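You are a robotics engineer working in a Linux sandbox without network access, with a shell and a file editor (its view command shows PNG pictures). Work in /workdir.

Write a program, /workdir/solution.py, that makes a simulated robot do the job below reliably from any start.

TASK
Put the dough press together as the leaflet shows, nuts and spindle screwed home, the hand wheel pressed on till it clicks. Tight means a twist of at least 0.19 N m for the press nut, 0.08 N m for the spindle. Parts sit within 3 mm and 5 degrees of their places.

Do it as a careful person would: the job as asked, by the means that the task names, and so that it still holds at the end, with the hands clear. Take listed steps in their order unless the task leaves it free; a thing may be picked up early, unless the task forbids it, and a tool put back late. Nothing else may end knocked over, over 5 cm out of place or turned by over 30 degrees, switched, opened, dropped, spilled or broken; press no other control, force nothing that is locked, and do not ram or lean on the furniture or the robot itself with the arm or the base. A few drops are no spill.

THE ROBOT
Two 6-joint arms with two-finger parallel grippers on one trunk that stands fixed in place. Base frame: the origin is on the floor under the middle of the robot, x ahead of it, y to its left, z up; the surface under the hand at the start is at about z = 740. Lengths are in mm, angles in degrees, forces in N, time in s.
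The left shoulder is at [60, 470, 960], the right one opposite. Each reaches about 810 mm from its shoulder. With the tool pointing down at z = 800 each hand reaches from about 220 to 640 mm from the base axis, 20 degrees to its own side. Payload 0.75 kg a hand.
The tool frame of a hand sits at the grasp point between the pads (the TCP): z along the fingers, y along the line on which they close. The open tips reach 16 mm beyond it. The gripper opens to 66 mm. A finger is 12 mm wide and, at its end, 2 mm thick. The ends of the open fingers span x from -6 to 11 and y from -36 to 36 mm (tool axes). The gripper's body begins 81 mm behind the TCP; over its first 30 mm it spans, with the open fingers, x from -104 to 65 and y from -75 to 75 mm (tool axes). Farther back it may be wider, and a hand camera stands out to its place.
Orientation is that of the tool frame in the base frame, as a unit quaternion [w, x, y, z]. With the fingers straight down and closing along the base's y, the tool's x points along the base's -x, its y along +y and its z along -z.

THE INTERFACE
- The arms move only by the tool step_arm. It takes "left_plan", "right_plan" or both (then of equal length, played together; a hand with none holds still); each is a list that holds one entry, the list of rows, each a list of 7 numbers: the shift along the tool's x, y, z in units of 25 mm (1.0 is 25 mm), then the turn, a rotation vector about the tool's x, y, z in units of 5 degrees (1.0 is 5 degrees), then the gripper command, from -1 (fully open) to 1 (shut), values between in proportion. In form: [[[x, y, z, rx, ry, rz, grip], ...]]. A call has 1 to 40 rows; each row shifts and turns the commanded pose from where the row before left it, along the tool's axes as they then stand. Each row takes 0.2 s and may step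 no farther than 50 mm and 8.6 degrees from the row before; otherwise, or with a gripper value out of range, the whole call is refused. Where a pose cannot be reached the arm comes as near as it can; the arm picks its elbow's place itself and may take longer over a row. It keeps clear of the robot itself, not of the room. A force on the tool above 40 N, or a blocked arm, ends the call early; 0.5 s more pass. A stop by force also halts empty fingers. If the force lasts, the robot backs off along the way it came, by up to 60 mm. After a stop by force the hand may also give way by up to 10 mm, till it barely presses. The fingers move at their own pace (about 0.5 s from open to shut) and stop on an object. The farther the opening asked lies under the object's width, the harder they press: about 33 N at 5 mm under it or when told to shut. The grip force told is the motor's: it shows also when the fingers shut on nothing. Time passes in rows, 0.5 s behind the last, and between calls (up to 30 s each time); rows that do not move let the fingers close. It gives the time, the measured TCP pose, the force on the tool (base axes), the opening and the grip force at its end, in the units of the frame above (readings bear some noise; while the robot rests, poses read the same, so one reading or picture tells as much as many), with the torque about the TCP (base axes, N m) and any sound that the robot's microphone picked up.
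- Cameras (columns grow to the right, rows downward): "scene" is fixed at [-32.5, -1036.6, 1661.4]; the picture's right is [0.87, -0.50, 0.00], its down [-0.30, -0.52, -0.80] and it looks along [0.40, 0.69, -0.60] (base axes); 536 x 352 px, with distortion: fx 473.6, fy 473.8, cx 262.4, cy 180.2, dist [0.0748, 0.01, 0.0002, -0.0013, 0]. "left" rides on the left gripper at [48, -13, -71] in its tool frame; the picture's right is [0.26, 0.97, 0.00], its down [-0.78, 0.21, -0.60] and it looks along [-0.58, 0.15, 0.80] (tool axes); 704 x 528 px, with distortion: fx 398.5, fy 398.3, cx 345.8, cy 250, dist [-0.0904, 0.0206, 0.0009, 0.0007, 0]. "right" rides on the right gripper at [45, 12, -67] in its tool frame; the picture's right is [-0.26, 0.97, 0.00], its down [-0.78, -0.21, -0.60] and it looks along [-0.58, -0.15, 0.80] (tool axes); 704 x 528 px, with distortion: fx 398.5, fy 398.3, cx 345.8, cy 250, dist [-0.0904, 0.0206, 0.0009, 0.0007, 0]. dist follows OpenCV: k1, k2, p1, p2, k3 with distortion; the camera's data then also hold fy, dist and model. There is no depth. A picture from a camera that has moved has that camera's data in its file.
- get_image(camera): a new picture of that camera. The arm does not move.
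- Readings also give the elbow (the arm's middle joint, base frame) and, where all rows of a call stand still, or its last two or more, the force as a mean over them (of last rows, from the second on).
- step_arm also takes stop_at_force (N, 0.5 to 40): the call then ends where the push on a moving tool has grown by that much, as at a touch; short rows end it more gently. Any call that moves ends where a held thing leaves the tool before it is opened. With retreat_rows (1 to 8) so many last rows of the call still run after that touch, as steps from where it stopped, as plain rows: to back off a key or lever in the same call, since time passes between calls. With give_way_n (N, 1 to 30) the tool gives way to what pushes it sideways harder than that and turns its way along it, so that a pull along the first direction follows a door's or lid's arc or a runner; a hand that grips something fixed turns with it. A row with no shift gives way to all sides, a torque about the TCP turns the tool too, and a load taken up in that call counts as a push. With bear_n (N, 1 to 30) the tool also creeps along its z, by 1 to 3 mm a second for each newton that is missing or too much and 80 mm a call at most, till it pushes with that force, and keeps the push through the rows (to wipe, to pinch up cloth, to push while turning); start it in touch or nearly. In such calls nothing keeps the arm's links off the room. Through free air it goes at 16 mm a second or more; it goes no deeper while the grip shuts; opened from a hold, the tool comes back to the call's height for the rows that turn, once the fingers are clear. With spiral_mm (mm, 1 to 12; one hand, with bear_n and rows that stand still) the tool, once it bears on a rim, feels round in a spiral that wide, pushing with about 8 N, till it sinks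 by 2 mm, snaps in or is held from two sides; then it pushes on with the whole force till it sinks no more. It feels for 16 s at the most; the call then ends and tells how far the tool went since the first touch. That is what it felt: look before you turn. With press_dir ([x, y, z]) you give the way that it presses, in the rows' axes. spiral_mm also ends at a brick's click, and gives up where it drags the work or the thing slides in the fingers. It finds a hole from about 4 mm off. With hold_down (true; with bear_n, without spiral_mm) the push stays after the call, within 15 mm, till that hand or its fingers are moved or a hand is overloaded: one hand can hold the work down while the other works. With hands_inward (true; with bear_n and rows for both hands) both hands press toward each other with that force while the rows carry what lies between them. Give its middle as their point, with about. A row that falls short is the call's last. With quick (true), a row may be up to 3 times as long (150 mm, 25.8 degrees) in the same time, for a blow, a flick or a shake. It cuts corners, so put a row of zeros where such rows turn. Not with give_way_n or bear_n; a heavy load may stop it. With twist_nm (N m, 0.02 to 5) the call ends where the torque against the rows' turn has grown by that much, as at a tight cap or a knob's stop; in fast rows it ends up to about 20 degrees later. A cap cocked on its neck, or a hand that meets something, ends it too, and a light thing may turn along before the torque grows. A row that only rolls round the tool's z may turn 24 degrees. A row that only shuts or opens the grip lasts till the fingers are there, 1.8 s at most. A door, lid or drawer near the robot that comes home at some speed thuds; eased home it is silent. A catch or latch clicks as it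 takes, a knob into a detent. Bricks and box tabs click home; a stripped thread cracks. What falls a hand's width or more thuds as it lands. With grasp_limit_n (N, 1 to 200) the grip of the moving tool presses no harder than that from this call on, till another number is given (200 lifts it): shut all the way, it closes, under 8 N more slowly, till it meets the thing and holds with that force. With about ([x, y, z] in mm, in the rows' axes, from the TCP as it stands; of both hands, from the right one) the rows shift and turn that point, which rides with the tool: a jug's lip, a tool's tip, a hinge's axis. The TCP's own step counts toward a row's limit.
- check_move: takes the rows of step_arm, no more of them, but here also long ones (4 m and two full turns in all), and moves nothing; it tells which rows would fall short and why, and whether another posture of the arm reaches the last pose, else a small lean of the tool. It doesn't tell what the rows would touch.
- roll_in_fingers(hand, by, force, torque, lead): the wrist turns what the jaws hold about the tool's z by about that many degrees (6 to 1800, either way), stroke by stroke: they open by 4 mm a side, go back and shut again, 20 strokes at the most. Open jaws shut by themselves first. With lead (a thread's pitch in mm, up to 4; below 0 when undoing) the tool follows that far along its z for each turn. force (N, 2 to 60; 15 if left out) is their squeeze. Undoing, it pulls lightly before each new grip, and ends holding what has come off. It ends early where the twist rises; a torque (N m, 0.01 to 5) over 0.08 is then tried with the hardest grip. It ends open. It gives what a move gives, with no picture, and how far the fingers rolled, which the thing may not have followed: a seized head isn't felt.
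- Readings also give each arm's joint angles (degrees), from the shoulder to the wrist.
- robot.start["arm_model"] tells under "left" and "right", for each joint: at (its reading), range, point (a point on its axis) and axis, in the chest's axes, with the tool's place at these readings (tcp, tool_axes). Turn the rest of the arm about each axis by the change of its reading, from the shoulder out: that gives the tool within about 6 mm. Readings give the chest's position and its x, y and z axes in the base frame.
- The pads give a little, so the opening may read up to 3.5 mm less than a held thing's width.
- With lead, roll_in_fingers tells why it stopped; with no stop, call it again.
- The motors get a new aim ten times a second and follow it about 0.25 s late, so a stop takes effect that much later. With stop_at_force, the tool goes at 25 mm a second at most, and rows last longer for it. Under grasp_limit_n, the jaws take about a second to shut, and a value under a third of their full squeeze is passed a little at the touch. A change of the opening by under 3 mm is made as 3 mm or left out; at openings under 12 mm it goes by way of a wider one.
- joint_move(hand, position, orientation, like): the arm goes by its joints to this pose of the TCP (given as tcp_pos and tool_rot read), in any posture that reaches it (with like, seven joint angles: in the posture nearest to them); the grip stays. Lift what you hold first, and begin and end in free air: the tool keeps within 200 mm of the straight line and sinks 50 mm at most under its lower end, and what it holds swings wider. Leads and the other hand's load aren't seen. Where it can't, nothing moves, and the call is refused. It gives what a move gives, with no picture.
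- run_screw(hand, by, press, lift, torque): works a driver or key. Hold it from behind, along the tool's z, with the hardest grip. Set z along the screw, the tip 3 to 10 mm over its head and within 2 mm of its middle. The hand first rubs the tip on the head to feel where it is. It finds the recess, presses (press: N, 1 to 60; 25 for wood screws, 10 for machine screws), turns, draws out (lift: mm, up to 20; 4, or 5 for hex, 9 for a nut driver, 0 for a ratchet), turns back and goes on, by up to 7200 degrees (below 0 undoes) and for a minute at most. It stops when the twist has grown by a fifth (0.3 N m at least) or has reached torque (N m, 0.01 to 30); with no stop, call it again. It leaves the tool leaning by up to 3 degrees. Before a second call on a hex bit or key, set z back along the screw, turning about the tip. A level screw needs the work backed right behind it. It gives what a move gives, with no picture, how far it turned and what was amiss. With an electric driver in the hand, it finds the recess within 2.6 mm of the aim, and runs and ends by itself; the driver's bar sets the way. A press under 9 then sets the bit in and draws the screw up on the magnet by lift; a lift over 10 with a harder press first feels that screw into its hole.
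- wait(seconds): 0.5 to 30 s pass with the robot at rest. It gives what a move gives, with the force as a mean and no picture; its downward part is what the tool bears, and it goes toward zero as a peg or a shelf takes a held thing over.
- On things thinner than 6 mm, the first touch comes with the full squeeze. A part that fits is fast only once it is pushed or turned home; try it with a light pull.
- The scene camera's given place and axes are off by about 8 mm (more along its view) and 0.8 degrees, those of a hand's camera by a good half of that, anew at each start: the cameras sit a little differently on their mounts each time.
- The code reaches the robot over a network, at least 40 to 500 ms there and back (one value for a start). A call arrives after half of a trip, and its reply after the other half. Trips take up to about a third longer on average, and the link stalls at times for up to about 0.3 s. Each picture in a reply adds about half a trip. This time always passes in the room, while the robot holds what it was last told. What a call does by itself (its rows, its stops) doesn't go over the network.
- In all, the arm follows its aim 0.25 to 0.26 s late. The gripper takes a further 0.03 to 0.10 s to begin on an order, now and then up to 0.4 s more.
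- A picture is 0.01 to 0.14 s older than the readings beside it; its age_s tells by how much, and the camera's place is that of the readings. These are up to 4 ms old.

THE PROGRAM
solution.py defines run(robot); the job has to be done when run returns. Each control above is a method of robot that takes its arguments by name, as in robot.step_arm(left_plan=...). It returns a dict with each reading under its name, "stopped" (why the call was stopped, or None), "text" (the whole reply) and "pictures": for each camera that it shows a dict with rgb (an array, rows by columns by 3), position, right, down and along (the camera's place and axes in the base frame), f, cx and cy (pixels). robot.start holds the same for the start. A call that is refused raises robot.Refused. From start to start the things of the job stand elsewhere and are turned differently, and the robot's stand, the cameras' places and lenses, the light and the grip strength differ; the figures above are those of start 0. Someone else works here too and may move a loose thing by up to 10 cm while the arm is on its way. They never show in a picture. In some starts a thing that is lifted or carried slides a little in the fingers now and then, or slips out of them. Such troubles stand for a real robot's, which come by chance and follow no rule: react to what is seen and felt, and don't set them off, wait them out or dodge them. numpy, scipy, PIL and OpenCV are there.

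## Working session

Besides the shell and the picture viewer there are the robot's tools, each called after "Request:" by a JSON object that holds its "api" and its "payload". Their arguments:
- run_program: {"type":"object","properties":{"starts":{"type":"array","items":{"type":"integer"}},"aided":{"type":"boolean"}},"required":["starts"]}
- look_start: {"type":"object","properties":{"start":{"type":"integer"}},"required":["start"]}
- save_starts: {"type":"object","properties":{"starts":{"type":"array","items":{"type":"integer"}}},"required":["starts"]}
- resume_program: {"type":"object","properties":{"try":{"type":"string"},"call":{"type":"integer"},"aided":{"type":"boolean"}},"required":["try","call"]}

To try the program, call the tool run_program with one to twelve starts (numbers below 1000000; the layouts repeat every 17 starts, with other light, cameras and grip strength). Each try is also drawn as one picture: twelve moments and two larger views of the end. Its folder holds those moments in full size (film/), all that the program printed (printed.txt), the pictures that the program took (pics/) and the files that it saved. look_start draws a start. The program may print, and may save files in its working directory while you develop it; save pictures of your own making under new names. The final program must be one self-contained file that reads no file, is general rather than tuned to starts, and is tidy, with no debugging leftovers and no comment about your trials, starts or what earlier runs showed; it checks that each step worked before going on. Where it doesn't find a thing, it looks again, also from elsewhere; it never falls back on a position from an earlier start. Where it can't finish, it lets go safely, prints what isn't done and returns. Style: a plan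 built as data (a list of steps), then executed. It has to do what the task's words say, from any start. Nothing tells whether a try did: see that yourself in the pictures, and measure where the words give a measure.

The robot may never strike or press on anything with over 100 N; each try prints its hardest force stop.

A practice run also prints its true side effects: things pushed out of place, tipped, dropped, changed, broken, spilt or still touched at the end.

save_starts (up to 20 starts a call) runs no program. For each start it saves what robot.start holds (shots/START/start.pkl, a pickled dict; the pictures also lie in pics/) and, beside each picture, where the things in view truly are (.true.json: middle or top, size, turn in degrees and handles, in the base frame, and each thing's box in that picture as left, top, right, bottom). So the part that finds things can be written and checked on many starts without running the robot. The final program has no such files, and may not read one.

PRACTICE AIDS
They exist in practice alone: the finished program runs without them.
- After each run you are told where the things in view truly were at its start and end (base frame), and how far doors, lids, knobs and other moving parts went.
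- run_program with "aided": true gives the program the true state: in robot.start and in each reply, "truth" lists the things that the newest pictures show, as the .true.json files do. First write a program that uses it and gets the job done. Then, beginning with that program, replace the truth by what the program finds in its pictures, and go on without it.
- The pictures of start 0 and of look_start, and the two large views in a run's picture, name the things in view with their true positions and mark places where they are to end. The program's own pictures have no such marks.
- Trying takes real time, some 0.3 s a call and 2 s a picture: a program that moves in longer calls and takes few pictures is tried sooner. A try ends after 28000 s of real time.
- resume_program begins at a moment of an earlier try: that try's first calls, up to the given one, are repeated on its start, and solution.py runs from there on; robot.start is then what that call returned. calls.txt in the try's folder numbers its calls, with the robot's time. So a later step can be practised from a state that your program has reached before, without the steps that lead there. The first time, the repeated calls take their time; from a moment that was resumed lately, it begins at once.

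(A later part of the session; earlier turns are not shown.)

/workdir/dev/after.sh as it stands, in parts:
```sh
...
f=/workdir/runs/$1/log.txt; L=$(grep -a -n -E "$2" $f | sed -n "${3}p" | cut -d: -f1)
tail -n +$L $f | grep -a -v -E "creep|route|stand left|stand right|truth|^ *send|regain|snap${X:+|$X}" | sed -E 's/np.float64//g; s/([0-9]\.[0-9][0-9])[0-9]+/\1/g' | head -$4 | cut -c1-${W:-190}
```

```bash
cd /workdir; grep -nE "find (first|second) nut|INJECTED .*nut|measured .*nut|TROUBLE|=== STEP|fetch .*nut" runs/023_start62/log.txt | sed 's/np.float64//g' | cut -c1-250 | head -50
```

```text
1:=== STEP 0 check the hand cameras t 0.0 cpu 0.33 calls 0
20:=== STEP 1 look over the left side t 28.3 cpu 1.98 calls 20
58:=== STEP 2 look over the right side t 59.2 cpu 10.4 calls 40
93:  find first nut [([380.0, -233.0, 742.0], 0, 0.8, 0.93, 1.72, 45.02), ([380.0, -232.0, 742.0], 0, 0.82, 0.88, 1.69, 43.12), ([381.0, -233.0, 741.0], 0, 0.8, 0.87, 1.66, 31.8)]
94:  find second nut [([398.0, -94.0, 742.0], 0, 0.81, 0.96, 1.76, 33.84), ([398.0, -92.0, 741.0], 0, 0.8, 0.96, 1.76, 46.6), ([398.0, -94.0, 741.0], 0, 0.79, 0.93, 1.72, 44.29)]
99:=== STEP 3 slide the stand within reach t 95.8 cpu 24.49 calls 59
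106:  find second nut [([397.0, -94.0, 741.0], 0, 0.8, 0.95, 1.74, 70.46)]
125:  INJECTED second nut [414.9, -144.5, 864.3] 0.0
127:TROUBLE the second nut slipped out of the fingers
135:  find second nut [([526.0, -127.0, 754.0], 90, 0.66, 0.95, 1.6, 48.37), ([538.0, -111.0, 754.0], 90, 0.56, 0.94, 1.49, 41.02), ([384.0, -237.0, 744.0], 19, 0.72, 0.73, 1.37, 31.14)]
139:  find second nut [([526.0, -126.0, 753.0], 90, 0.82, 0.95, 1.77, 84.77), ([527.0, -126.0, 752.0], 89, 0.85, 0.95, 1.72, 83.51), ([539.0, -110.0, 753.0], 90, 0.69, 0.94, 1.61, 69.07)]
142:  measured second nut [ 531.3  -119.67  752.33] 90 (0.8379237224762927, (0.9531028434021832), (1.7910265658784759), 84.75230044344579) truly [([527.0, -121.0, 753.0], -38.0), ([374.0, -233.0, 751.0], 125.0)]
268:=== STEP 4 look over the right side again t 284.2 cpu 41.8 calls 148
303:  find first nut [([381.0, -232.0, 742.0], 0, 0.77, 0.95, 1.72, 47.99), ([382.0, -233.0, 741.0], 0, 0.77, 0.89, 1.66, 34.04), ([380.0, -231.0, 742.0], 0, 0.75, 0.88, 1.63, 48.32)]
304:  find second nut [([383.0, -231.0, 744.0], 12, 0.85, 0.77, 1.55, 44.76), ([526.0, -126.0, 755.0], 90, 0.69, 0.94, 1.62, 34.04), ([526.0, -126.0, 755.0], 90, 0.67, 0.94, 1.61, 40.1)]
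309:=== STEP 5 look over the left side again t 313.0 cpu 55.64 calls 166
348:=== STEP 6 lay the noodle die in the cradle t 355.3 cpu 61.57 calls 185
379:TROUBLE the noodle die slipped out of the fingers
420:TROUBLE the noodle die slipped out of the fingers
466:TROUBLE the noodle die slipped out of the fingers
542:=== STEP 7 lay the ribbon die in its ring t 515.9 cpu 86.94 calls 266
570:TROUBLE the ribbon die slipped out of the fingers
630:TROUBLE the ribbon die slipped out of the fingers
861:=== STEP 8 set the barrel on the die t 797.5 cpu 124.93 calls 396
889:TROUBLE the barrel slipped out of the fingers
945:TROUBLE the barrel slipped out of the fingers
1079:=== STEP 9 put the piston in the barrel t 975.1 cpu 161.77 calls 480
1110:TROUBLE the piston slipped out of the fingers
1169:TROUBLE the piston slipped out of the fingers
1255:=== STEP 10 put the yoke on the studs t 1117.7 cpu 202.44 calls 548
1317:=== STEP 11 screw the first nut home t 1164.3 cpu 205.64 calls 574
1318: fetch first nut -100.0 None
1323:  find first nut [([379.0, -236.0, 743.0], 0, 0.74, 0.7, 1.43, 39.02)]
1346:  INJECTED first nut [427.8, -256.4, 762.8] 24.5
1353: fetch first nut 18.75 ('right', 25.4, (0.0), array([ 31.,  35., 100.,  -0.,  46.,   1.]))
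1359:  find first nut [([432.0, -249.0, 743.0], 0, 0.75, 0.91, 1.65, 70.86)]
1380:  INJECTED first nut [267.5, 5.2, 976.4] 0.0
1382:TROUBLE the first nut slipped out of the fingers
1400:  find first nut [([516.0, -116.0, 760.0], 107, 0.56, 0.87, 1.35, 28.64)]
1404:  find first nut [([527.0, -124.0, 752.0], 90, 0.84, 0.96, 1.8, 82.87), ([527.0, -124.0, 752.0], 89, 0.86, 0.96, 1.74, 82.35), ([539.0, -109.0, 753.0], 90, 0.71, 0.96, 1.66, 68.08)]
1407:  measured first nut [ 531.91 -118.24  752.5 ] 90 (0.843330401702403, (0.958904109589041), (1.7972345112914443), 82.87406555832361) truly [([527.0, -121.0, 753.0], -38.0), ([289.0, 4.0, 903.0], 171.0)]
1408: fetch first nut -100.0 None
1413:  find first nut [([526.0, -124.0, 752.0], 90, 0.79, 0.96, 1.75, 93.22), ([537.0, -107.0, 752.0], 90, 0.52, 0.96, 1.46, 78.13), ([529.0, -122.0, 747.0], 46, 0.56, 0.94, 1.42, 78.75)]
1416:  measured first nut [ 530.95 -117.73  751.26] 90 (0.799339276356441, (0.958904109589041), (1.758243385945482), 93.16262270572741) truly [([527.0, -121.0, 753.0], -38.0), ([289.0, 4.0, 903.0], 171.0)]
1421:  measured first nut [ 531.03 -117.62  751.56] 90 (0.8037829747477949, (0.9483504159109933), (1.7521333906587881), 95.15714476401732) truly [([527.0, -121.0, 753.0], -38.0), ([289.0, 4.0, 903.0], 171.0)]
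1448:  measured first nut [ 435.73 -244.44  756.63] 90 (0.8142899658411286, (0.8921867266093215), (1.7064766924504502), 89.62288713717683) truly [([428.0, -246.0, 757.0], -120.0), ([289.0, 4.0, 903.0], 171.0)]
1449: fetch first nut 10.95 ('right', 25.4, (65.0), array([  22.,   44.,   84.,   21.,   69., -139.]))
1453:  find first nut []
1456:  measured first nut [ 435.63 -244.91  754.8 ] 90 (0.7020638868368517, (0.3801509648153227), (1.0822148516521743), 69.20221610441968) truly [([428.0, -246.0, 757.0], -120.0), ([289.0, 4.0, 903.0], 171.0)]
1461:  measured first nut [ 435.22 -245.31  755.35] 90 (0.7078800194441875, (0.6281519850639448), (1.3360320045081324), 73.17121150651555) truly [([428.0, -246.0, 757.0], -120.0), ([289.0, 4.0, 903.0], 171.0)]
```

```bash
cd /workdir; for d in runs/01[6-9]_* runs/02[0-2]_*; do grep -Hn "slipped out" $d/log.txt 2>/dev/null | cut -c1-120; done; ls -d runs/01[6-9]_* runs/02[0-2]_* | wc -l; grep -c INJECTED runs/023_*/log.txt; grep -c "slipped out" runs/023_*/log.txt
```

```text
runs/017_start34/log.txt:859:TROUBLE the second nut slipped out of the fingers
runs/017_start37/log.txt:504:TROUBLE the piston slipped out of the fingers
runs/017_start38/log.txt:731:TROUBLE the second nut slipped out of the fingers
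runs/017_start39/log.txt:892:TROUBLE the second nut slipped out of the fingers
runs/019_start43/log.txt:336:TROUBLE the ribbon die slipped out of the fingers
runs/019_start43/log.txt:958:TROUBLE the second nut slipped out of the fingers
runs/019_start44/log.txt:415:TROUBLE the noodle die slipped out of the fingers
runs/019_start46/log.txt:810:TROUBLE the barrel slipped out of the fingers
runs/021_start8/log.txt:200:TROUBLE the first nut slipped out of the fingers
runs/022_start53/log.txt:465:TROUBLE the piston slipped out of the fingers
runs/022_start53/log.txt:532:TROUBLE the piston slipped out of the fingers
43
runs/023_start52/log.txt:8
runs/023_start57/log.txt:8
runs/023_start58/log.txt:7
runs/023_start60/log.txt:3
runs/023_start61/log.txt:6
runs/023_start62/log.txt:11
runs/023_start52/log.txt:8
runs/023_start57/log.txt:7
runs/023_start58/log.txt:8
runs/023_start60/log.txt:3
runs/023_start61/log.txt:6
runs/023_start62/log.txt:11
```

```bash
cd /workdir; cat src/80_stand.py | head -170
```

```text
# ---------------------------------------------------------------- sliding the stand within reach

POST_HOLD, TRAILER, NEAR_ENOUGH = Hold(14, 94, (4, 0)), 110.0, 24
PLATE_RIM = np.array([(x, y) for x in (-75, -25, 25, 75) for y in (-80, -27, 27, 80) if abs(x) == 75 or abs(y) == 80], float)
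Pull = namedtuple('Pull', 'hand side path places cost')


def flat(places, points):
    """Where points of the stand lie when it is at the places (x, y, yaw)."""
    spun = np.exp(1j * np.radians(places[..., 2:])) * (np.asarray(points, float) @ (1, 1j))
    return np.stack([spun.real, spun.imag], -1) + places[..., None, :2]


def shortfall(places):
    """By how much the hands miss the comfortable reach to the seats when the stand is at the places."""
    P = flat(places, [(0, POST_Y), (0, RING_Y), (POST_X, POST_Y), (-POST_X, POST_Y)])
    left, right = (norm(P - SHOULDER[hand][:2], axis=-1) for hand in SIDE)
    return (np.maximum(left[..., 0] - 558, 0) + 0.15 * np.maximum(left[..., 1] - 540, 0)
            + 2 * np.maximum(right[..., 2:].max(-1) - 545, 0))


def trail(place, side, paths):
    """The stand's places while one post follows each of the paths; it swings round like a trailer."""
    post, yaw, places = np.array([side * POST_X, POST_Y]), np.full(len(paths), place[2]), []
    for k in range(paths.shape[1]):
        step = paths[:, k] - paths[:, max(k - 1, 0)]
        yaw = yaw + np.degrees(norm(step, axis=1) * np.sin(np.radians(yaw + heading((0, 5) - post) - heading(step))) / TRAILER)
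        places.append(np.c_[paths[:, k] - flat(np.c_[0 * step, yaw], [post])[:, 0], yaw])
    return np.stack(places, 1)


def plate_distance(places, points):
    """How near the points come to the plate while it goes through the places."""
    d = (np.asarray(points, float) @ (1, 1j) - places[..., :1] - 1j * places[..., 1:2]) * np.exp(-1j * np.radians(places[..., 2:]))
    return combine(abs(d.real) - 75, abs(d.imag) - 80).min(-2)


def pulls(bench, place):
    """The pulls that can begin with the stand at this place.  An arm is strong only toward its shoulder."""
    loose = [part.middle[:2] for part in bench.parts.values() if part.pose is not None and part.seat is None]
    options, (aside, length) = [], grid((-26, -14, 0, 14, 26), (20, 40, 60, 80, 105, 130, 160)).T
    for hand in SIDE:
        for side in (-1, 1):
            start, other = flat(place, [(side * POST_X, POST_Y), (-side * POST_X, POST_Y)])
            inward = SHOULDER[hand][:2] - start
            if norm(inward) > 780 or abs(wrap(heading(inward) - heading(other - start))) < 20:
                continue
            paths = start + np.linspace(0, 1, 9)[:, None] * (Rz(heading(inward) + aside)[:, :2, 0] * length[:, None])[:, None]
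            places = trail(place, side, paths)
            rim = flat(places, PLATE_RIM)
            room = rim[..., 0].min((1, 2)) - ROBOT_FRONT - 8
            for tray in (tray for tray in bench.trays if tray.pose is not None):
                inside = (rim - tray.pose[:2, 3]) @ tray.pose[:2, :2]
                gaps = combine(abs(inside[..., 0]) - 140, abs(inside[..., 1]) - 125).min(2)
                corners = plate_distance(places, apply(tray.pose, grid((-137, 137), (-122, 122), [0]))[:, :2]).min(1)
                room = np.minimum(room, np.minimum(gaps.min(1), corners) + max(0, 8 - gaps[0, 0]))
            cost = 14 + 2 * np.maximum(8 - room, 0) + (aside / 8) ** 2 + 0.02 * length
            if loose:
                cost += 12 * (plate_distance(places, loose) < 35).sum(1)
            options += [Pull(hand, side, *one) for one in zip(paths, places, cost)]
    return options


def pull_poses(pull):
    """The tool's poses along the pull, or None if the hand can't do it.  Held askew, a pad pushes the post along."""
    for skew, pitch in grid((45, -45, 35, -35, 20, -20, 0), (38, 32, 44, 26, 50, 56, 62, 20)):
        tools = pointing(pull.hand, np.c_[pull.path, np.full(len(pull.path), TABLE + POST_HOLD.height)], pitch)
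        tools[:, :3, :3] = Rz(skew) @ tools[:, :3, :3]
        tools, balls = tools @ shift(-POST_HOLD.pad[0], 0, -POST_HOLD.pad[1]), hand_balls(pull.hand, 36)
        if min(slack(inverse(pull.hand, tools)).min(), slack(inverse(pull.hand, shift(z=90) @ tools[0])) + 8) > 2 and \
                (STAND.distance(apply(inv(on_table(*pull.places.T)) @ tools, balls[:, :3])) - balls[:, 3] + 0.1 * balls[:, 2]).min() > 4:
            return tools
    return None


def plan_slide(bench):
    """The first pull of the best series of pulls, and the tool's poses for it."""
    def worth(series):
        short = shortfall(series[-1].places[-1])
        return sum(pull.cost for pull in series) + short + 14 * (short > NEAR_ENOUGH - 8)

    beam, done = [[]], []
    for _ in range(5):
        longer = [series + [pull] for series in beam
                  for pull in pulls(bench, series[-1].places[-1] if series else bench.gauge.state[24:])]
        beam = list(islice((series for series in sorted(longer, key=worth) if pull_poses(series[-1]) is not None), 16))
        done += beam
    if not done:
        raise Trouble('no hand can slide the stand')
    best = min(done, key=worth)
    log(' slide plan', worth(best), [(p.hand[0], p.side, (p.path[-1] - p.path[0]).round().tolist(), p.places[-1].round().tolist()) for p in best], shortfall(best[-1].places[-1]))  #dbg
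    return best, pull_poses(best[0])


def slide(bench, pull, tools, sure):
    """Takes the stand by a post and leads that post through the tool's poses.  sure: it was seen just now to stand still."""
    arm, post, start = bench.arms[pull.hand], shift(pull.side * POST_X, POST_Y), bench.gauge.stand
    arm.opening = 36
    bench.go(arm, shift(z=90) @ tools[0])
    for rise in (40, 0):
        seen = bench.see_stand(arm.picture())
        if seen is None and not sure:
            return
        off = shift(*((bench.gauge.stand if seen is None else seen) @ post - start @ post)[:3, 3])
        arm.glide(shift(z=rise) @ off @ tools[0], 0.2)
    arm.creep(off @ tools[0], (0,), 4)
    arm.set_opening(0)
    pads, track = (POST_HOLD.pad[0], 0, POST_HOLD.pad[1]), [pull.path[0]]
    first, rest, lead = apply(arm.pose, pads)[:2], arm.command - arm.q, np.zeros(6)
    log('  slide', 'pitch', 180 - lean(tools[0]), 'skew', wrap(heading(tools[0][:2, 2]) - heading(tools[0][:2, 3] - SHOULDER[arm.hand][:2])), 'q', arm.q, arm.reply[arm.hand + '_gripper_force'])  #dbg
    goals = inverse(arm.hand, off @ tools[2::2] if norm(pull.path[-1] - pull.path[0]) < 70 else off @ tools[1:])
    for k, q in enumerate([*goals, *[goals[-1]] * 3]):
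        if not 8 < arm.gap < 17 or k >= len(goals) and norm(arm.miss(off @ tools[-1])[:2]) < 8:
            break
        free = arm.send(np.linspace(arm.command, q + rest + lead, 6)[1:])
        track.append(apply(arm.pose, pads)[:2] - first + track[0])
        log('  pull', 'miss', arm.miss(forward(arm.hand, q)), 'lead', lead, arm.gap, arm.reply[arm.hand + '_contact_force'])  #dbg
        if not free:
            break
        lead = np.clip(lead + 0.6 * (q - arm.q), -5 - (q - arm.q), 5 - (q - arm.q))
    if not arm.lost:
        arm.send(np.linspace(arm.command, arm.q + rest, 6)[1:])
    arm.set_opening(36)
    arm.glide(shift(z=95) @ arm.pose, 0.25, free=False)
    fine = np.vstack([*[np.linspace(a, b, 4, endpoint=False) for a, b in zip(track, track[1:])], track[-1]])
    bench.gauge.move_stand(trail(pull.places[0], pull.side, fine[None])[0, -1], 15)
    log('  predicted', bench.gauge.state[24:])  #dbg


def clear_way(bench, places):
    """Moves the parts aside that lie on the table where the stand is to pass."""
    def swept(spots, room):
        return plate_distance(places, spots) < room

    for part in bench.parts.values():
        for _ in range(5):
            if part.seat is None and part.pose is None:
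                bench.look_for(part)
            if part.seat is None and bench.off_trays(part.middle[None, :2])[0] > -10 and \
                    swept([part.middle[:2]], part.shape.radius + 22)[0]:
                move_aside(bench, part, (300, 300 * SIDE[part.hand]), avoid=swept)


def bring_stand_near(bench):
    """Slides the stand to where both hands reach all its seats from above."""
    last = np.zeros(2)
    for count in range(20):
        log(' stand', bench.gauge.state[24:], shortfall(bench.gauge.state[24:]))  #dbg
        if shortfall(bench.gauge.state[24:]) < NEAR_ENOUGH + max(0, 3 * (count - 4)):
            return
        series, tools = plan_slide(bench)
        clear_way(bench, np.vstack([pull.places for pull in series]))
        still, last = norm(bench.gauge.state[24:26] - last) < 8, bench.gauge.state[24:26].copy()
        slide(bench, series[0], tools, still)
        arm = bench.arms[series[0].hand]
        find_stand(bench, arm, 50)
        bench.see_stand(bench.look(arm, apply(bench.gauge.stand, (0, 0, 50)), *STAND_VIEWS[1]))
    raise Trouble('the stand is not within reach')
```

```bash
cd /workdir; grep -H " aside" runs/023_*/log.txt | cut -c10-150 | head -40; for r in 52 57 58 60 61 62; do awk '/INJECTED/{p=$0; want=1} /measured/{ if(want){print FILENAME, p, "->", $0; want=0}}' runs/023_start$r/log.txt | sed 's/np.float64//g; s/([0-9., ()]*) truly/truly/; s/runs.023_//; s/.log.txt//; s/measured [a-z ]*//' | cut -c1-170; done
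```

```text
start52/log.txt: aside first nut 14.2 right (25.4, 9.5) 5.0 0 to 0 [ 516. -308.  744.] 0.0
start52/log.txt: aside ribbon die 11.23 left (52, 4) 135.0 180 to 90 [473.07 168.   769.94] 30.0
start52/log.txt: aside piston 6.81 right (43, 5) 145.0 105 to 104 [464.48  97.11 767.24] 60.0
start57/log.txt: aside noodle die 3.7 left (52, 8.5) 135.0 174 to 90 [432.   240.   769.94] -90.0
start57/log.txt: aside ribbon die 11.76 left (52, 8.5) 150.0 180 to 90 [432.   264.   769.94] -90.0
start57/log.txt: aside piston 10.64 left (43, 5) 110.0 101 to 104 [432.   287.05 767.24] -90.0
start57/log.txt: aside piston 7.72 left (43, 5) 75.0 103 to 104 [405.11 271.52 767.24] -30.0
start57/log.txt: aside piston 13.91 left (43, 5) 110.0 108 to 104 [405.11 271.52 767.24] -30.0
start57/log.txt: aside piston 5.08 left (43, 5) 115.0 97 to 104 [432.   287.05 767.24] -90.0
start57/log.txt: aside barrel 0.11 right (51, 40) 30.0 93 to 0 [312. 160. 740.] 0.0
start58/log.txt: aside first nut 18.69 right (25.4, 9.5) 0.0 0 to 0 [ 420. -248.  744.] 0.0
start58/log.txt: aside noodle die 12.67 left (52, 8.5) 150.0 163 to 90 [432.   264.   769.94] -90.0
start58/log.txt: aside ribbon die 9.42 left (52, 4) 135.0 180 to 90 [432.   264.   769.94] -90.0
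start58/log.txt: aside ribbon die 18.45 left (52, 8.5) 90.0 90 to 90 [425.07 260.   769.94] -30.0
start58/log.txt: aside ribbon die 10.16 left (52, 4) 145.0 180 to 90 [432.   264.   769.94] -90.0
start58/log.txt: aside ribbon die 5.48 left (52, 4) 135.0 177 to 90 [432.   264.   769.94] -90.0
start58/log.txt: aside ribbon die 7.96 left (52, 4) 155.0 159 to 90 [432.   264.   769.94] -90.0
start58/log.txt: aside ribbon die 6.9 left (52, 4) 155.0 180 to 90 [432.   264.   769.94] -90.0
start58/log.txt: aside ribbon die 12.04 left (52, 8.5) 35.0 90 to 0 [432. 304. 744.] 0.0
start58/log.txt: aside barrel 14.97 left (51, 29) 105.0 90 to 90 [406.89 270.5  769.45] -30.0
start61/log.txt: aside noodle die 11.39 left (52, 4) 135.0 180 to 90 [420.   216.   769.94] -90.0
start61/log.txt: aside noodle die 10.38 left (52, 4) 135.0 179 to 90 [420.   216.   769.94] -90.0
start61/log.txt: aside ribbon die 11.39 left (52, 8.5) 145.0 180 to 90 [432.   264.   769.94] -90.0
start61/log.txt: aside ribbon die 11.4 left (52, 8.5) 145.0 180 to 90 [432.   264.   769.94] -90.0
start61/log.txt: aside noodle die 3.79 right (52, 4) 110.0 139 to 90 [412.   160.   769.94] -0.0
start61/log.txt: aside noodle die 5.77 left (52, 4) 140.0 137 to 90 [432.   264.   769.94] -90.0
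start61/log.txt: aside noodle die -2.39 right (52, 4) 45.0 90 to 0 [300. 184. 740.] 0.0
start61/log.txt: aside noodle die 11.03 right (52, 8.5) 45.0 91 to 0 [300. 184. 740.] 0.0
start61/log.txt: aside noodle die 11.04 right (52, 8.5) 45.0 91 to 0 [300. 184. 740.] 0.0
start61/log.txt: aside noodle die 0.85 left (52, 4) 140.0 163 to 90 [432.   264.   769.94] -90.0
start61/log.txt: aside noodle die -1.61 right (52, 4) 135.0 136 to 90 [296.   177.07 765.94] 60.0
start61/log.txt: aside noodle die 10.01 left (52, 4) 135.0 163 to 90 [432.   264.   769.94] -90.0
start61/log.txt: aside noodle die 5.4 left (52, 4) 135.0 139 to 90 [432.   264.   769.94] -90.0
start62/log.txt: aside second nut 18.75 right (25.4, 9.5) 0.0 0 to 0 [ 432. -248.  744.] 0.0
start62/log.txt: aside ribbon die 11.62 left (52, 8.5) 150.0 180 to 90 [420.   288.   769.94] -90.0
start62/log.txt: aside ribbon die 11.79 left (52, 8.5) 150.0 180 to 90 [420.   288.   769.94] -90.0
start62/log.txt: aside ribbon die 12.29 left (52, 8.5) 35.0 90 to 0 [420. 280. 744.] 0.0
start62/log.txt: aside ribbon die 11.7 left (52, 8.5) 150.0 180 to 90 [420.   288.   769.94] -90.0
start62/log.txt: aside barrel 4.62 right (51, 29) 125.0 90 to 90 [309.5  146.89 765.45] 60.0
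start62/log.txt: aside barrel 2.81 right (51, 29) 60.0 90 to 90 [324.   201.   765.45] -90.0
start52   INJECTED noodle die [293.6, -13.0, 826.7] 0.0 ->   [287.04 -13.84 805.21] 1 truly [([286.0, -19.0, 803.0], 124.0)]
start52   INJECTED ribbon die [484.7, 183.7, 795.2] 0.0 ->   [486.8  185.04 747.64] 180 truly [([482.0, 185.0, 752.0], 178.0)]
start52   INJECTED barrel [506.1, 117.3, 881.3] 0.0 ->   [559.91 163.17 774.52] 0 truly [([556.0, 164.0, 773.0], -37.0)]
start52   INJECTED barrel [420.0, 44.9, 879.5] 0.0 ->   [470.04  71.62 774.09] 0 truly [([466.0, 72.0, 773.0], -48.0)]
start52   INJECTED piston [443.3, 145.9, 920.0] 0.0 ->   [465.04 188.99 778.79] 1 truly [([461.0, 189.0, 776.0], 64.0)]
start52   INJECTED piston [289.5, -11.9, 958.5] 0.0 ->   [ 333.13 -109.64  756.61] 105 truly [([329.0, -110.0, 756.0], 94.0)]
start52   INJECTED yoke [374.2, -64.5, 941.0] 0.0 ->   [ 426.79 -101.86  750.68] 0 truly [([424.0, -101.0, 750.0], -115.0)]
start52   INJECTED yoke [345.1, -36.4, 929.8] 0.0 ->   [366.82 -92.74 752.25] 173 truly [([364.0, -91.0, 752.0], -145.0)]
start57   INJECTED noodle die [428.7, 102.3, 900.4] 0.0 ->   [445.62 141.43 757.55] 24 truly [([441.0, 136.0, 758.0], -65.0)]
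start57   INJECTED noodle die [303.7, -35.7, 931.4] 0.0 ->   [310.14 -28.77 799.39] 174 truly [([306.0, -36.0, 803.0], -170.0)]
start57   INJECTED ribbon die [417.1, 305.7, 837.3] 0.0 ->   [415.02 311.39 747.04] 180 truly [([413.0, 306.0, 752.0], 153.0)]
start57   INJECTED barrel [483.7, 123.0, 937.3] 0.0 ->   [515.08 184.15 773.26] 0 truly [([512.0, 176.0, 773.0], 13.0)]
start57   INJECTED barrel [507.3, 165.3, 879.6] 0.0 ->   [512.62 185.84 774.06] 0 truly [([510.0, 179.0, 773.0], 13.0)]
start57   INJECTED piston [577.8, 184.9, 827.0] 0.0 ->   [580.08 200.74 778.36] 1 truly [([577.0, 193.0, 776.0], 14.0)]
start57   INJECTED piston [305.0, -39.5, 997.0] 0.0 ->   [342.86  65.04 768.1 ] 137 truly [([305.0, -36.0, 843.0], 0.0)]
start58   INJECTED noodle die [357.1, 84.2, 920.6] 0.0 ->   [368.36 116.1  749.81] 163 truly [([367.0, 117.0, 755.0], 35.0)]
start58   INJECTED noodle die [355.4, 117.3, 784.2] 0.0 ->   [375.93 118.83 747.55] 0 truly [([374.0, 119.0, 748.0], 42.0)]
start58   INJECTED ribbon die [268.2, 89.5, 828.3] 0.0 ->   [294.75  94.26 760.63] 180 truly [([292.0, 96.0, 766.0], 16.0)]
start58   INJECTED ribbon die [288.2, 93.9, 859.9] 0.0 ->   [272.03  81.1  759.95] 177 truly [([269.0, 82.0, 762.0], 7.0)]
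start58   INJECTED barrel [432.7, 103.6, 947.0] 0.0 ->   [465.45  85.65 764.97] 90 truly [([463.0, 85.0, 766.0], 179.0)]
start58   INJECTED barrel [404.1, 58.3, 918.3] 0.0 ->   [301.24  11.98 825.15] 90 truly [([341.0, -109.0, 766.0], -142.0)]
start60   INJECTED noodle die [344.7, -7.6, 863.8] 0.0 ->   [335.96 -10.6  804.14] 1 truly [([339.0, -9.0, 803.0], 162.0)]
start60   INJECTED noodle die [342.9, -7.4, 873.0] 0.0 ->   [337.27 -10.44 807.46] 3 truly [([341.0, -10.0, 805.0], 162.0)]
start60   INJECTED yoke [609.8, -283.6, 887.4] 0.0 ->   [ 624.05 -347.66  745.89] 180 truly [([630.0, -341.0, 754.0], 28.0)]
start61   INJECTED noodle die [413.1, 114.0, 874.3] 0.0 ->   [421.5  160.68 748.46] 180 truly [([419.0, 160.0, 752.0], 55.0)]
start61   INJECTED noodle die [376.1, 31.0, 904.8] 0.0 ->   [388.87  50.37 762.  ] 179 truly [([386.0, 50.0, 766.0], 83.0)]
start61   INJECTED ribbon die [448.1, 269.4, 860.3] 0.0 ->   [449.93 274.44 747.33] 180 truly [([446.0, 275.0, 752.0], -97.0)]
start61   INJECTED ribbon die [455.7, 279.1, 777.0] 0.0 ->   [448.9  274.17 747.26] 180 truly [([445.0, 275.0, 752.0], -97.0)]
start61   INJECTED barrel [339.5, -9.9, 901.8] 0.0 ->   [342.78 -12.63 835.46] 0 truly [([339.0, -13.0, 835.0], 63.0)]
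start61   INJECTED barrel [341.8, -11.2, 892.3] 0.0 ->   [395.53 -83.05 759.87] 139 truly [([339.0, -14.0, 803.0], -8.0)]
start62   INJECTED second nut [414.9, -144.5, 864.3] 0.0 ->   [ 531.3  -119.67  752.33] 90 truly [([527.0, -121.0, 753.0], -38.0), ([374.0, -233.0, 751.0], 125.0)]
start62   INJECTED noodle die [310.9, -7.5, 832.3] 0.0 ->   [313.46  -3.52 803.99] 1 truly [([310.0, -5.0, 803.0], 177.0)]
start62   INJECTED noodle die [311.0, -8.8, 835.8] 0.0 ->   [313.6   -4.8  804.09] 1 truly [([310.0, -6.0, 803.0], 177.0)]
start62   INJECTED ribbon die [438.6, 354.3, 808.2] 0.0 ->   [437.06 359.2  748.47] 180 truly [([434.0, 357.0, 752.0], 49.0)]
start62   INJECTED ribbon die [414.9, 287.6, 844.9] 0.0 ->   [415.38 316.49 751.58] 180 truly [([412.0, 315.0, 752.0], -22.0)]
start62   INJECTED barrel [327.1, 0.4, 955.7] 0.0 ->   [ 525.18 -165.83  769.71] 90 truly [([519.0, -168.0, 769.0], -116.0)]
start62   INJECTED barrel [516.6, -180.0, 835.1] 0.0 ->   [ 521.47 -165.96  769.37] 90 truly [([516.0, -168.0, 769.0], -116.0)]
start62   INJECTED piston [366.0, 17.3, 981.8] 0.0 ->   [407.07  50.27 788.13] 1 truly [([403.0, 49.0, 786.0], -71.0)]
start62   INJECTED piston [404.6, 47.1, 888.2] 0.0 ->   [405.07  53.2  787.91] 1 truly [([401.0, 52.0, 786.0], -70.0)]
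start62   INJECTED first nut [267.5, 5.2, 976.4] 0.0 ->   [ 531.91 -118.24  752.5 ] 90 truly [([527.0, -121.0, 753.0], -38.0), ([289.0, 4.0, 903.0], 171.0)]
```

```bash
cd /workdir; cat src/10_math.py | sed -n 75,167p
```

```text
        return np.degrees(cv2.Rodrigues(np.ascontiguousarray(R))[0][:, 0])
    return np.degrees(v / np.sinc(angle / np.pi))


def between(A, B):
    """The nudge that leads from pose A to pose B, in A's axes."""
    D = inv(A) @ B
    return np.r_[D[:3, 3], rotvec(D[:3, :3])]


def heading(v):
    v = np.asarray(v, float)
    return np.degrees(np.arctan2(v[..., 1], v[..., 0]))


def wrap(angle, period=360):
    return (angle + period / 2) % period - period / 2


def lean(T):
    return np.degrees(np.arccos(np.clip(T[..., 2, 2], -1, 1)))


def from_quaternion(q):
    v = np.asarray(q[1:], float)
    return cv2.Rodrigues(2 * np.arctan2(norm(v), q[0]) * v / max(norm(v), 1e-12))[0]


def to_quaternion(R):
    v = np.radians(rotvec(R))
    return [float(np.cos(norm(v) / 2))] + (v / 2 * np.sinc(norm(v) / 2 / np.pi)).tolist()


# ---------------------------------------------------------------- the arms' geometry

TABLE, TRAY_FLOOR = 740.0, 744.0
SIDE = {'left': 1, 'right': -1}
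SHOULDER = {hand: np.array([60, 470 * side, 960.0]) for hand, side in SIDE.items()}
UPPER_ARM, FOREARM, HAND, STRETCH = np.array([59.55, 0, 300]), 300.0, 199.7, 600.0
JOINT_MIN = np.array([-170, -98, 27, -120, 14, -171])
JOINT_MAX = np.array([170, 66, 168, 120, 122, 171])
DOWN = np.diag([-1.0, 1, -1])


def forward(hand, q, elbow=False):
    """The tool's pose at the joint angles q (one set or many)."""
    q, s = np.asarray(q, float), -SIDE[hand]
    waist = Rz(s * q[..., 0])
    middle = SHOULDER[hand] + waist @ Ry(q[..., 1]) @ UPPER_ARM
    fore = waist @ Ry(q[..., 1] + q[..., 2])
    R = fore @ Rz(s * q[..., 3]) @ Ry(q[..., 4]) @ Rz(s * q[..., 5])
    T = frame(R, middle + fore[..., 2] * FOREARM + R[..., 2] * HAND)
    return (T, middle) if elbow else T


def inverse(hand, T):
    """The joint angles for one tool pose or many; beyond reach they are those of the stretched arm."""
    s, upper = -SIDE[hand], norm(UPPER_ARM)
    bend = np.degrees(np.arctan2(UPPER_ARM[0], UPPER_ARM[2]))
    w = T[..., :3, 3] - T[..., :3, 2] * HAND - SHOULDER[hand]
    d = np.maximum(norm(w, axis=-1), 10)
    at_shoulder = np.degrees(np.arccos(np.clip((upper ** 2 + d * d - FOREARM ** 2) / (2 * upper * d), -1, 1)))
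    at_elbow = np.degrees(np.arccos(np.clip((d * d - upper ** 2 - FOREARM ** 2) / (2 * upper * FOREARM), -1, 1)))
    q1 = np.degrees(np.arctan2(np.hypot(w[..., 0], w[..., 1]), w[..., 2])) - at_shoulder - bend
    q2 = at_elbow + bend
    M = np.swapaxes(Rz(heading(w)) @ Ry(q1 + q2), -1, -2) @ T[..., :3, :3]
    roll = heading(np.stack([-M[..., 2, 0], M[..., 2, 1]], -1))
    return np.stack([s * heading(w), q1, q2, s * heading(M[..., :2, 2]), lean(M), s * roll], -1)


def within_reach(hand, T):
    """The poses T; those that are too far lean outward, just enough."""
    axis, out = T[..., :3, 2], T[..., :3, 3] - SHOULDER[hand]
    far = norm(out, axis=-1, keepdims=True)
    angle = np.arccos(np.clip((axis * out).sum(-1, keepdims=True) / far, -1, 1))
    most = np.arccos(np.clip((far ** 2 + HAND ** 2 - STRETCH ** 2) / (2 * far * HAND), -1, 1))
    swing = np.cross(axis, out) / far / np.maximum(np.sin(angle), 1e-6) * np.degrees(np.maximum(angle - most, 0))
    return frame(nudge(np.concatenate([0 * swing, swing], -1))[..., :3, :3] @ T[..., :3, :3], T[..., :3, 3])


def joints_for(hand, T, beyond=0):
    return np.clip(inverse(hand, within_reach(hand, T)), JOINT_MIN - beyond, JOINT_MAX + beyond)


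def slack(q):
    """How many degrees the joints have left to their nearest limit."""
    return np.minimum(q - JOINT_MIN, JOINT_MAX - q).min(-1)


def pointing(hand, p, pitch=0, roll=0):
    """A tool pose at p that leans outward from the hand's shoulder by pitch."""
    p = np.asarray(p, float)
    return frame(Rz(heading(p - SHOULDER[hand])) @ Ry(-np.asarray(pitch, float)) @ DOWN @ Rz(roll), p)
```

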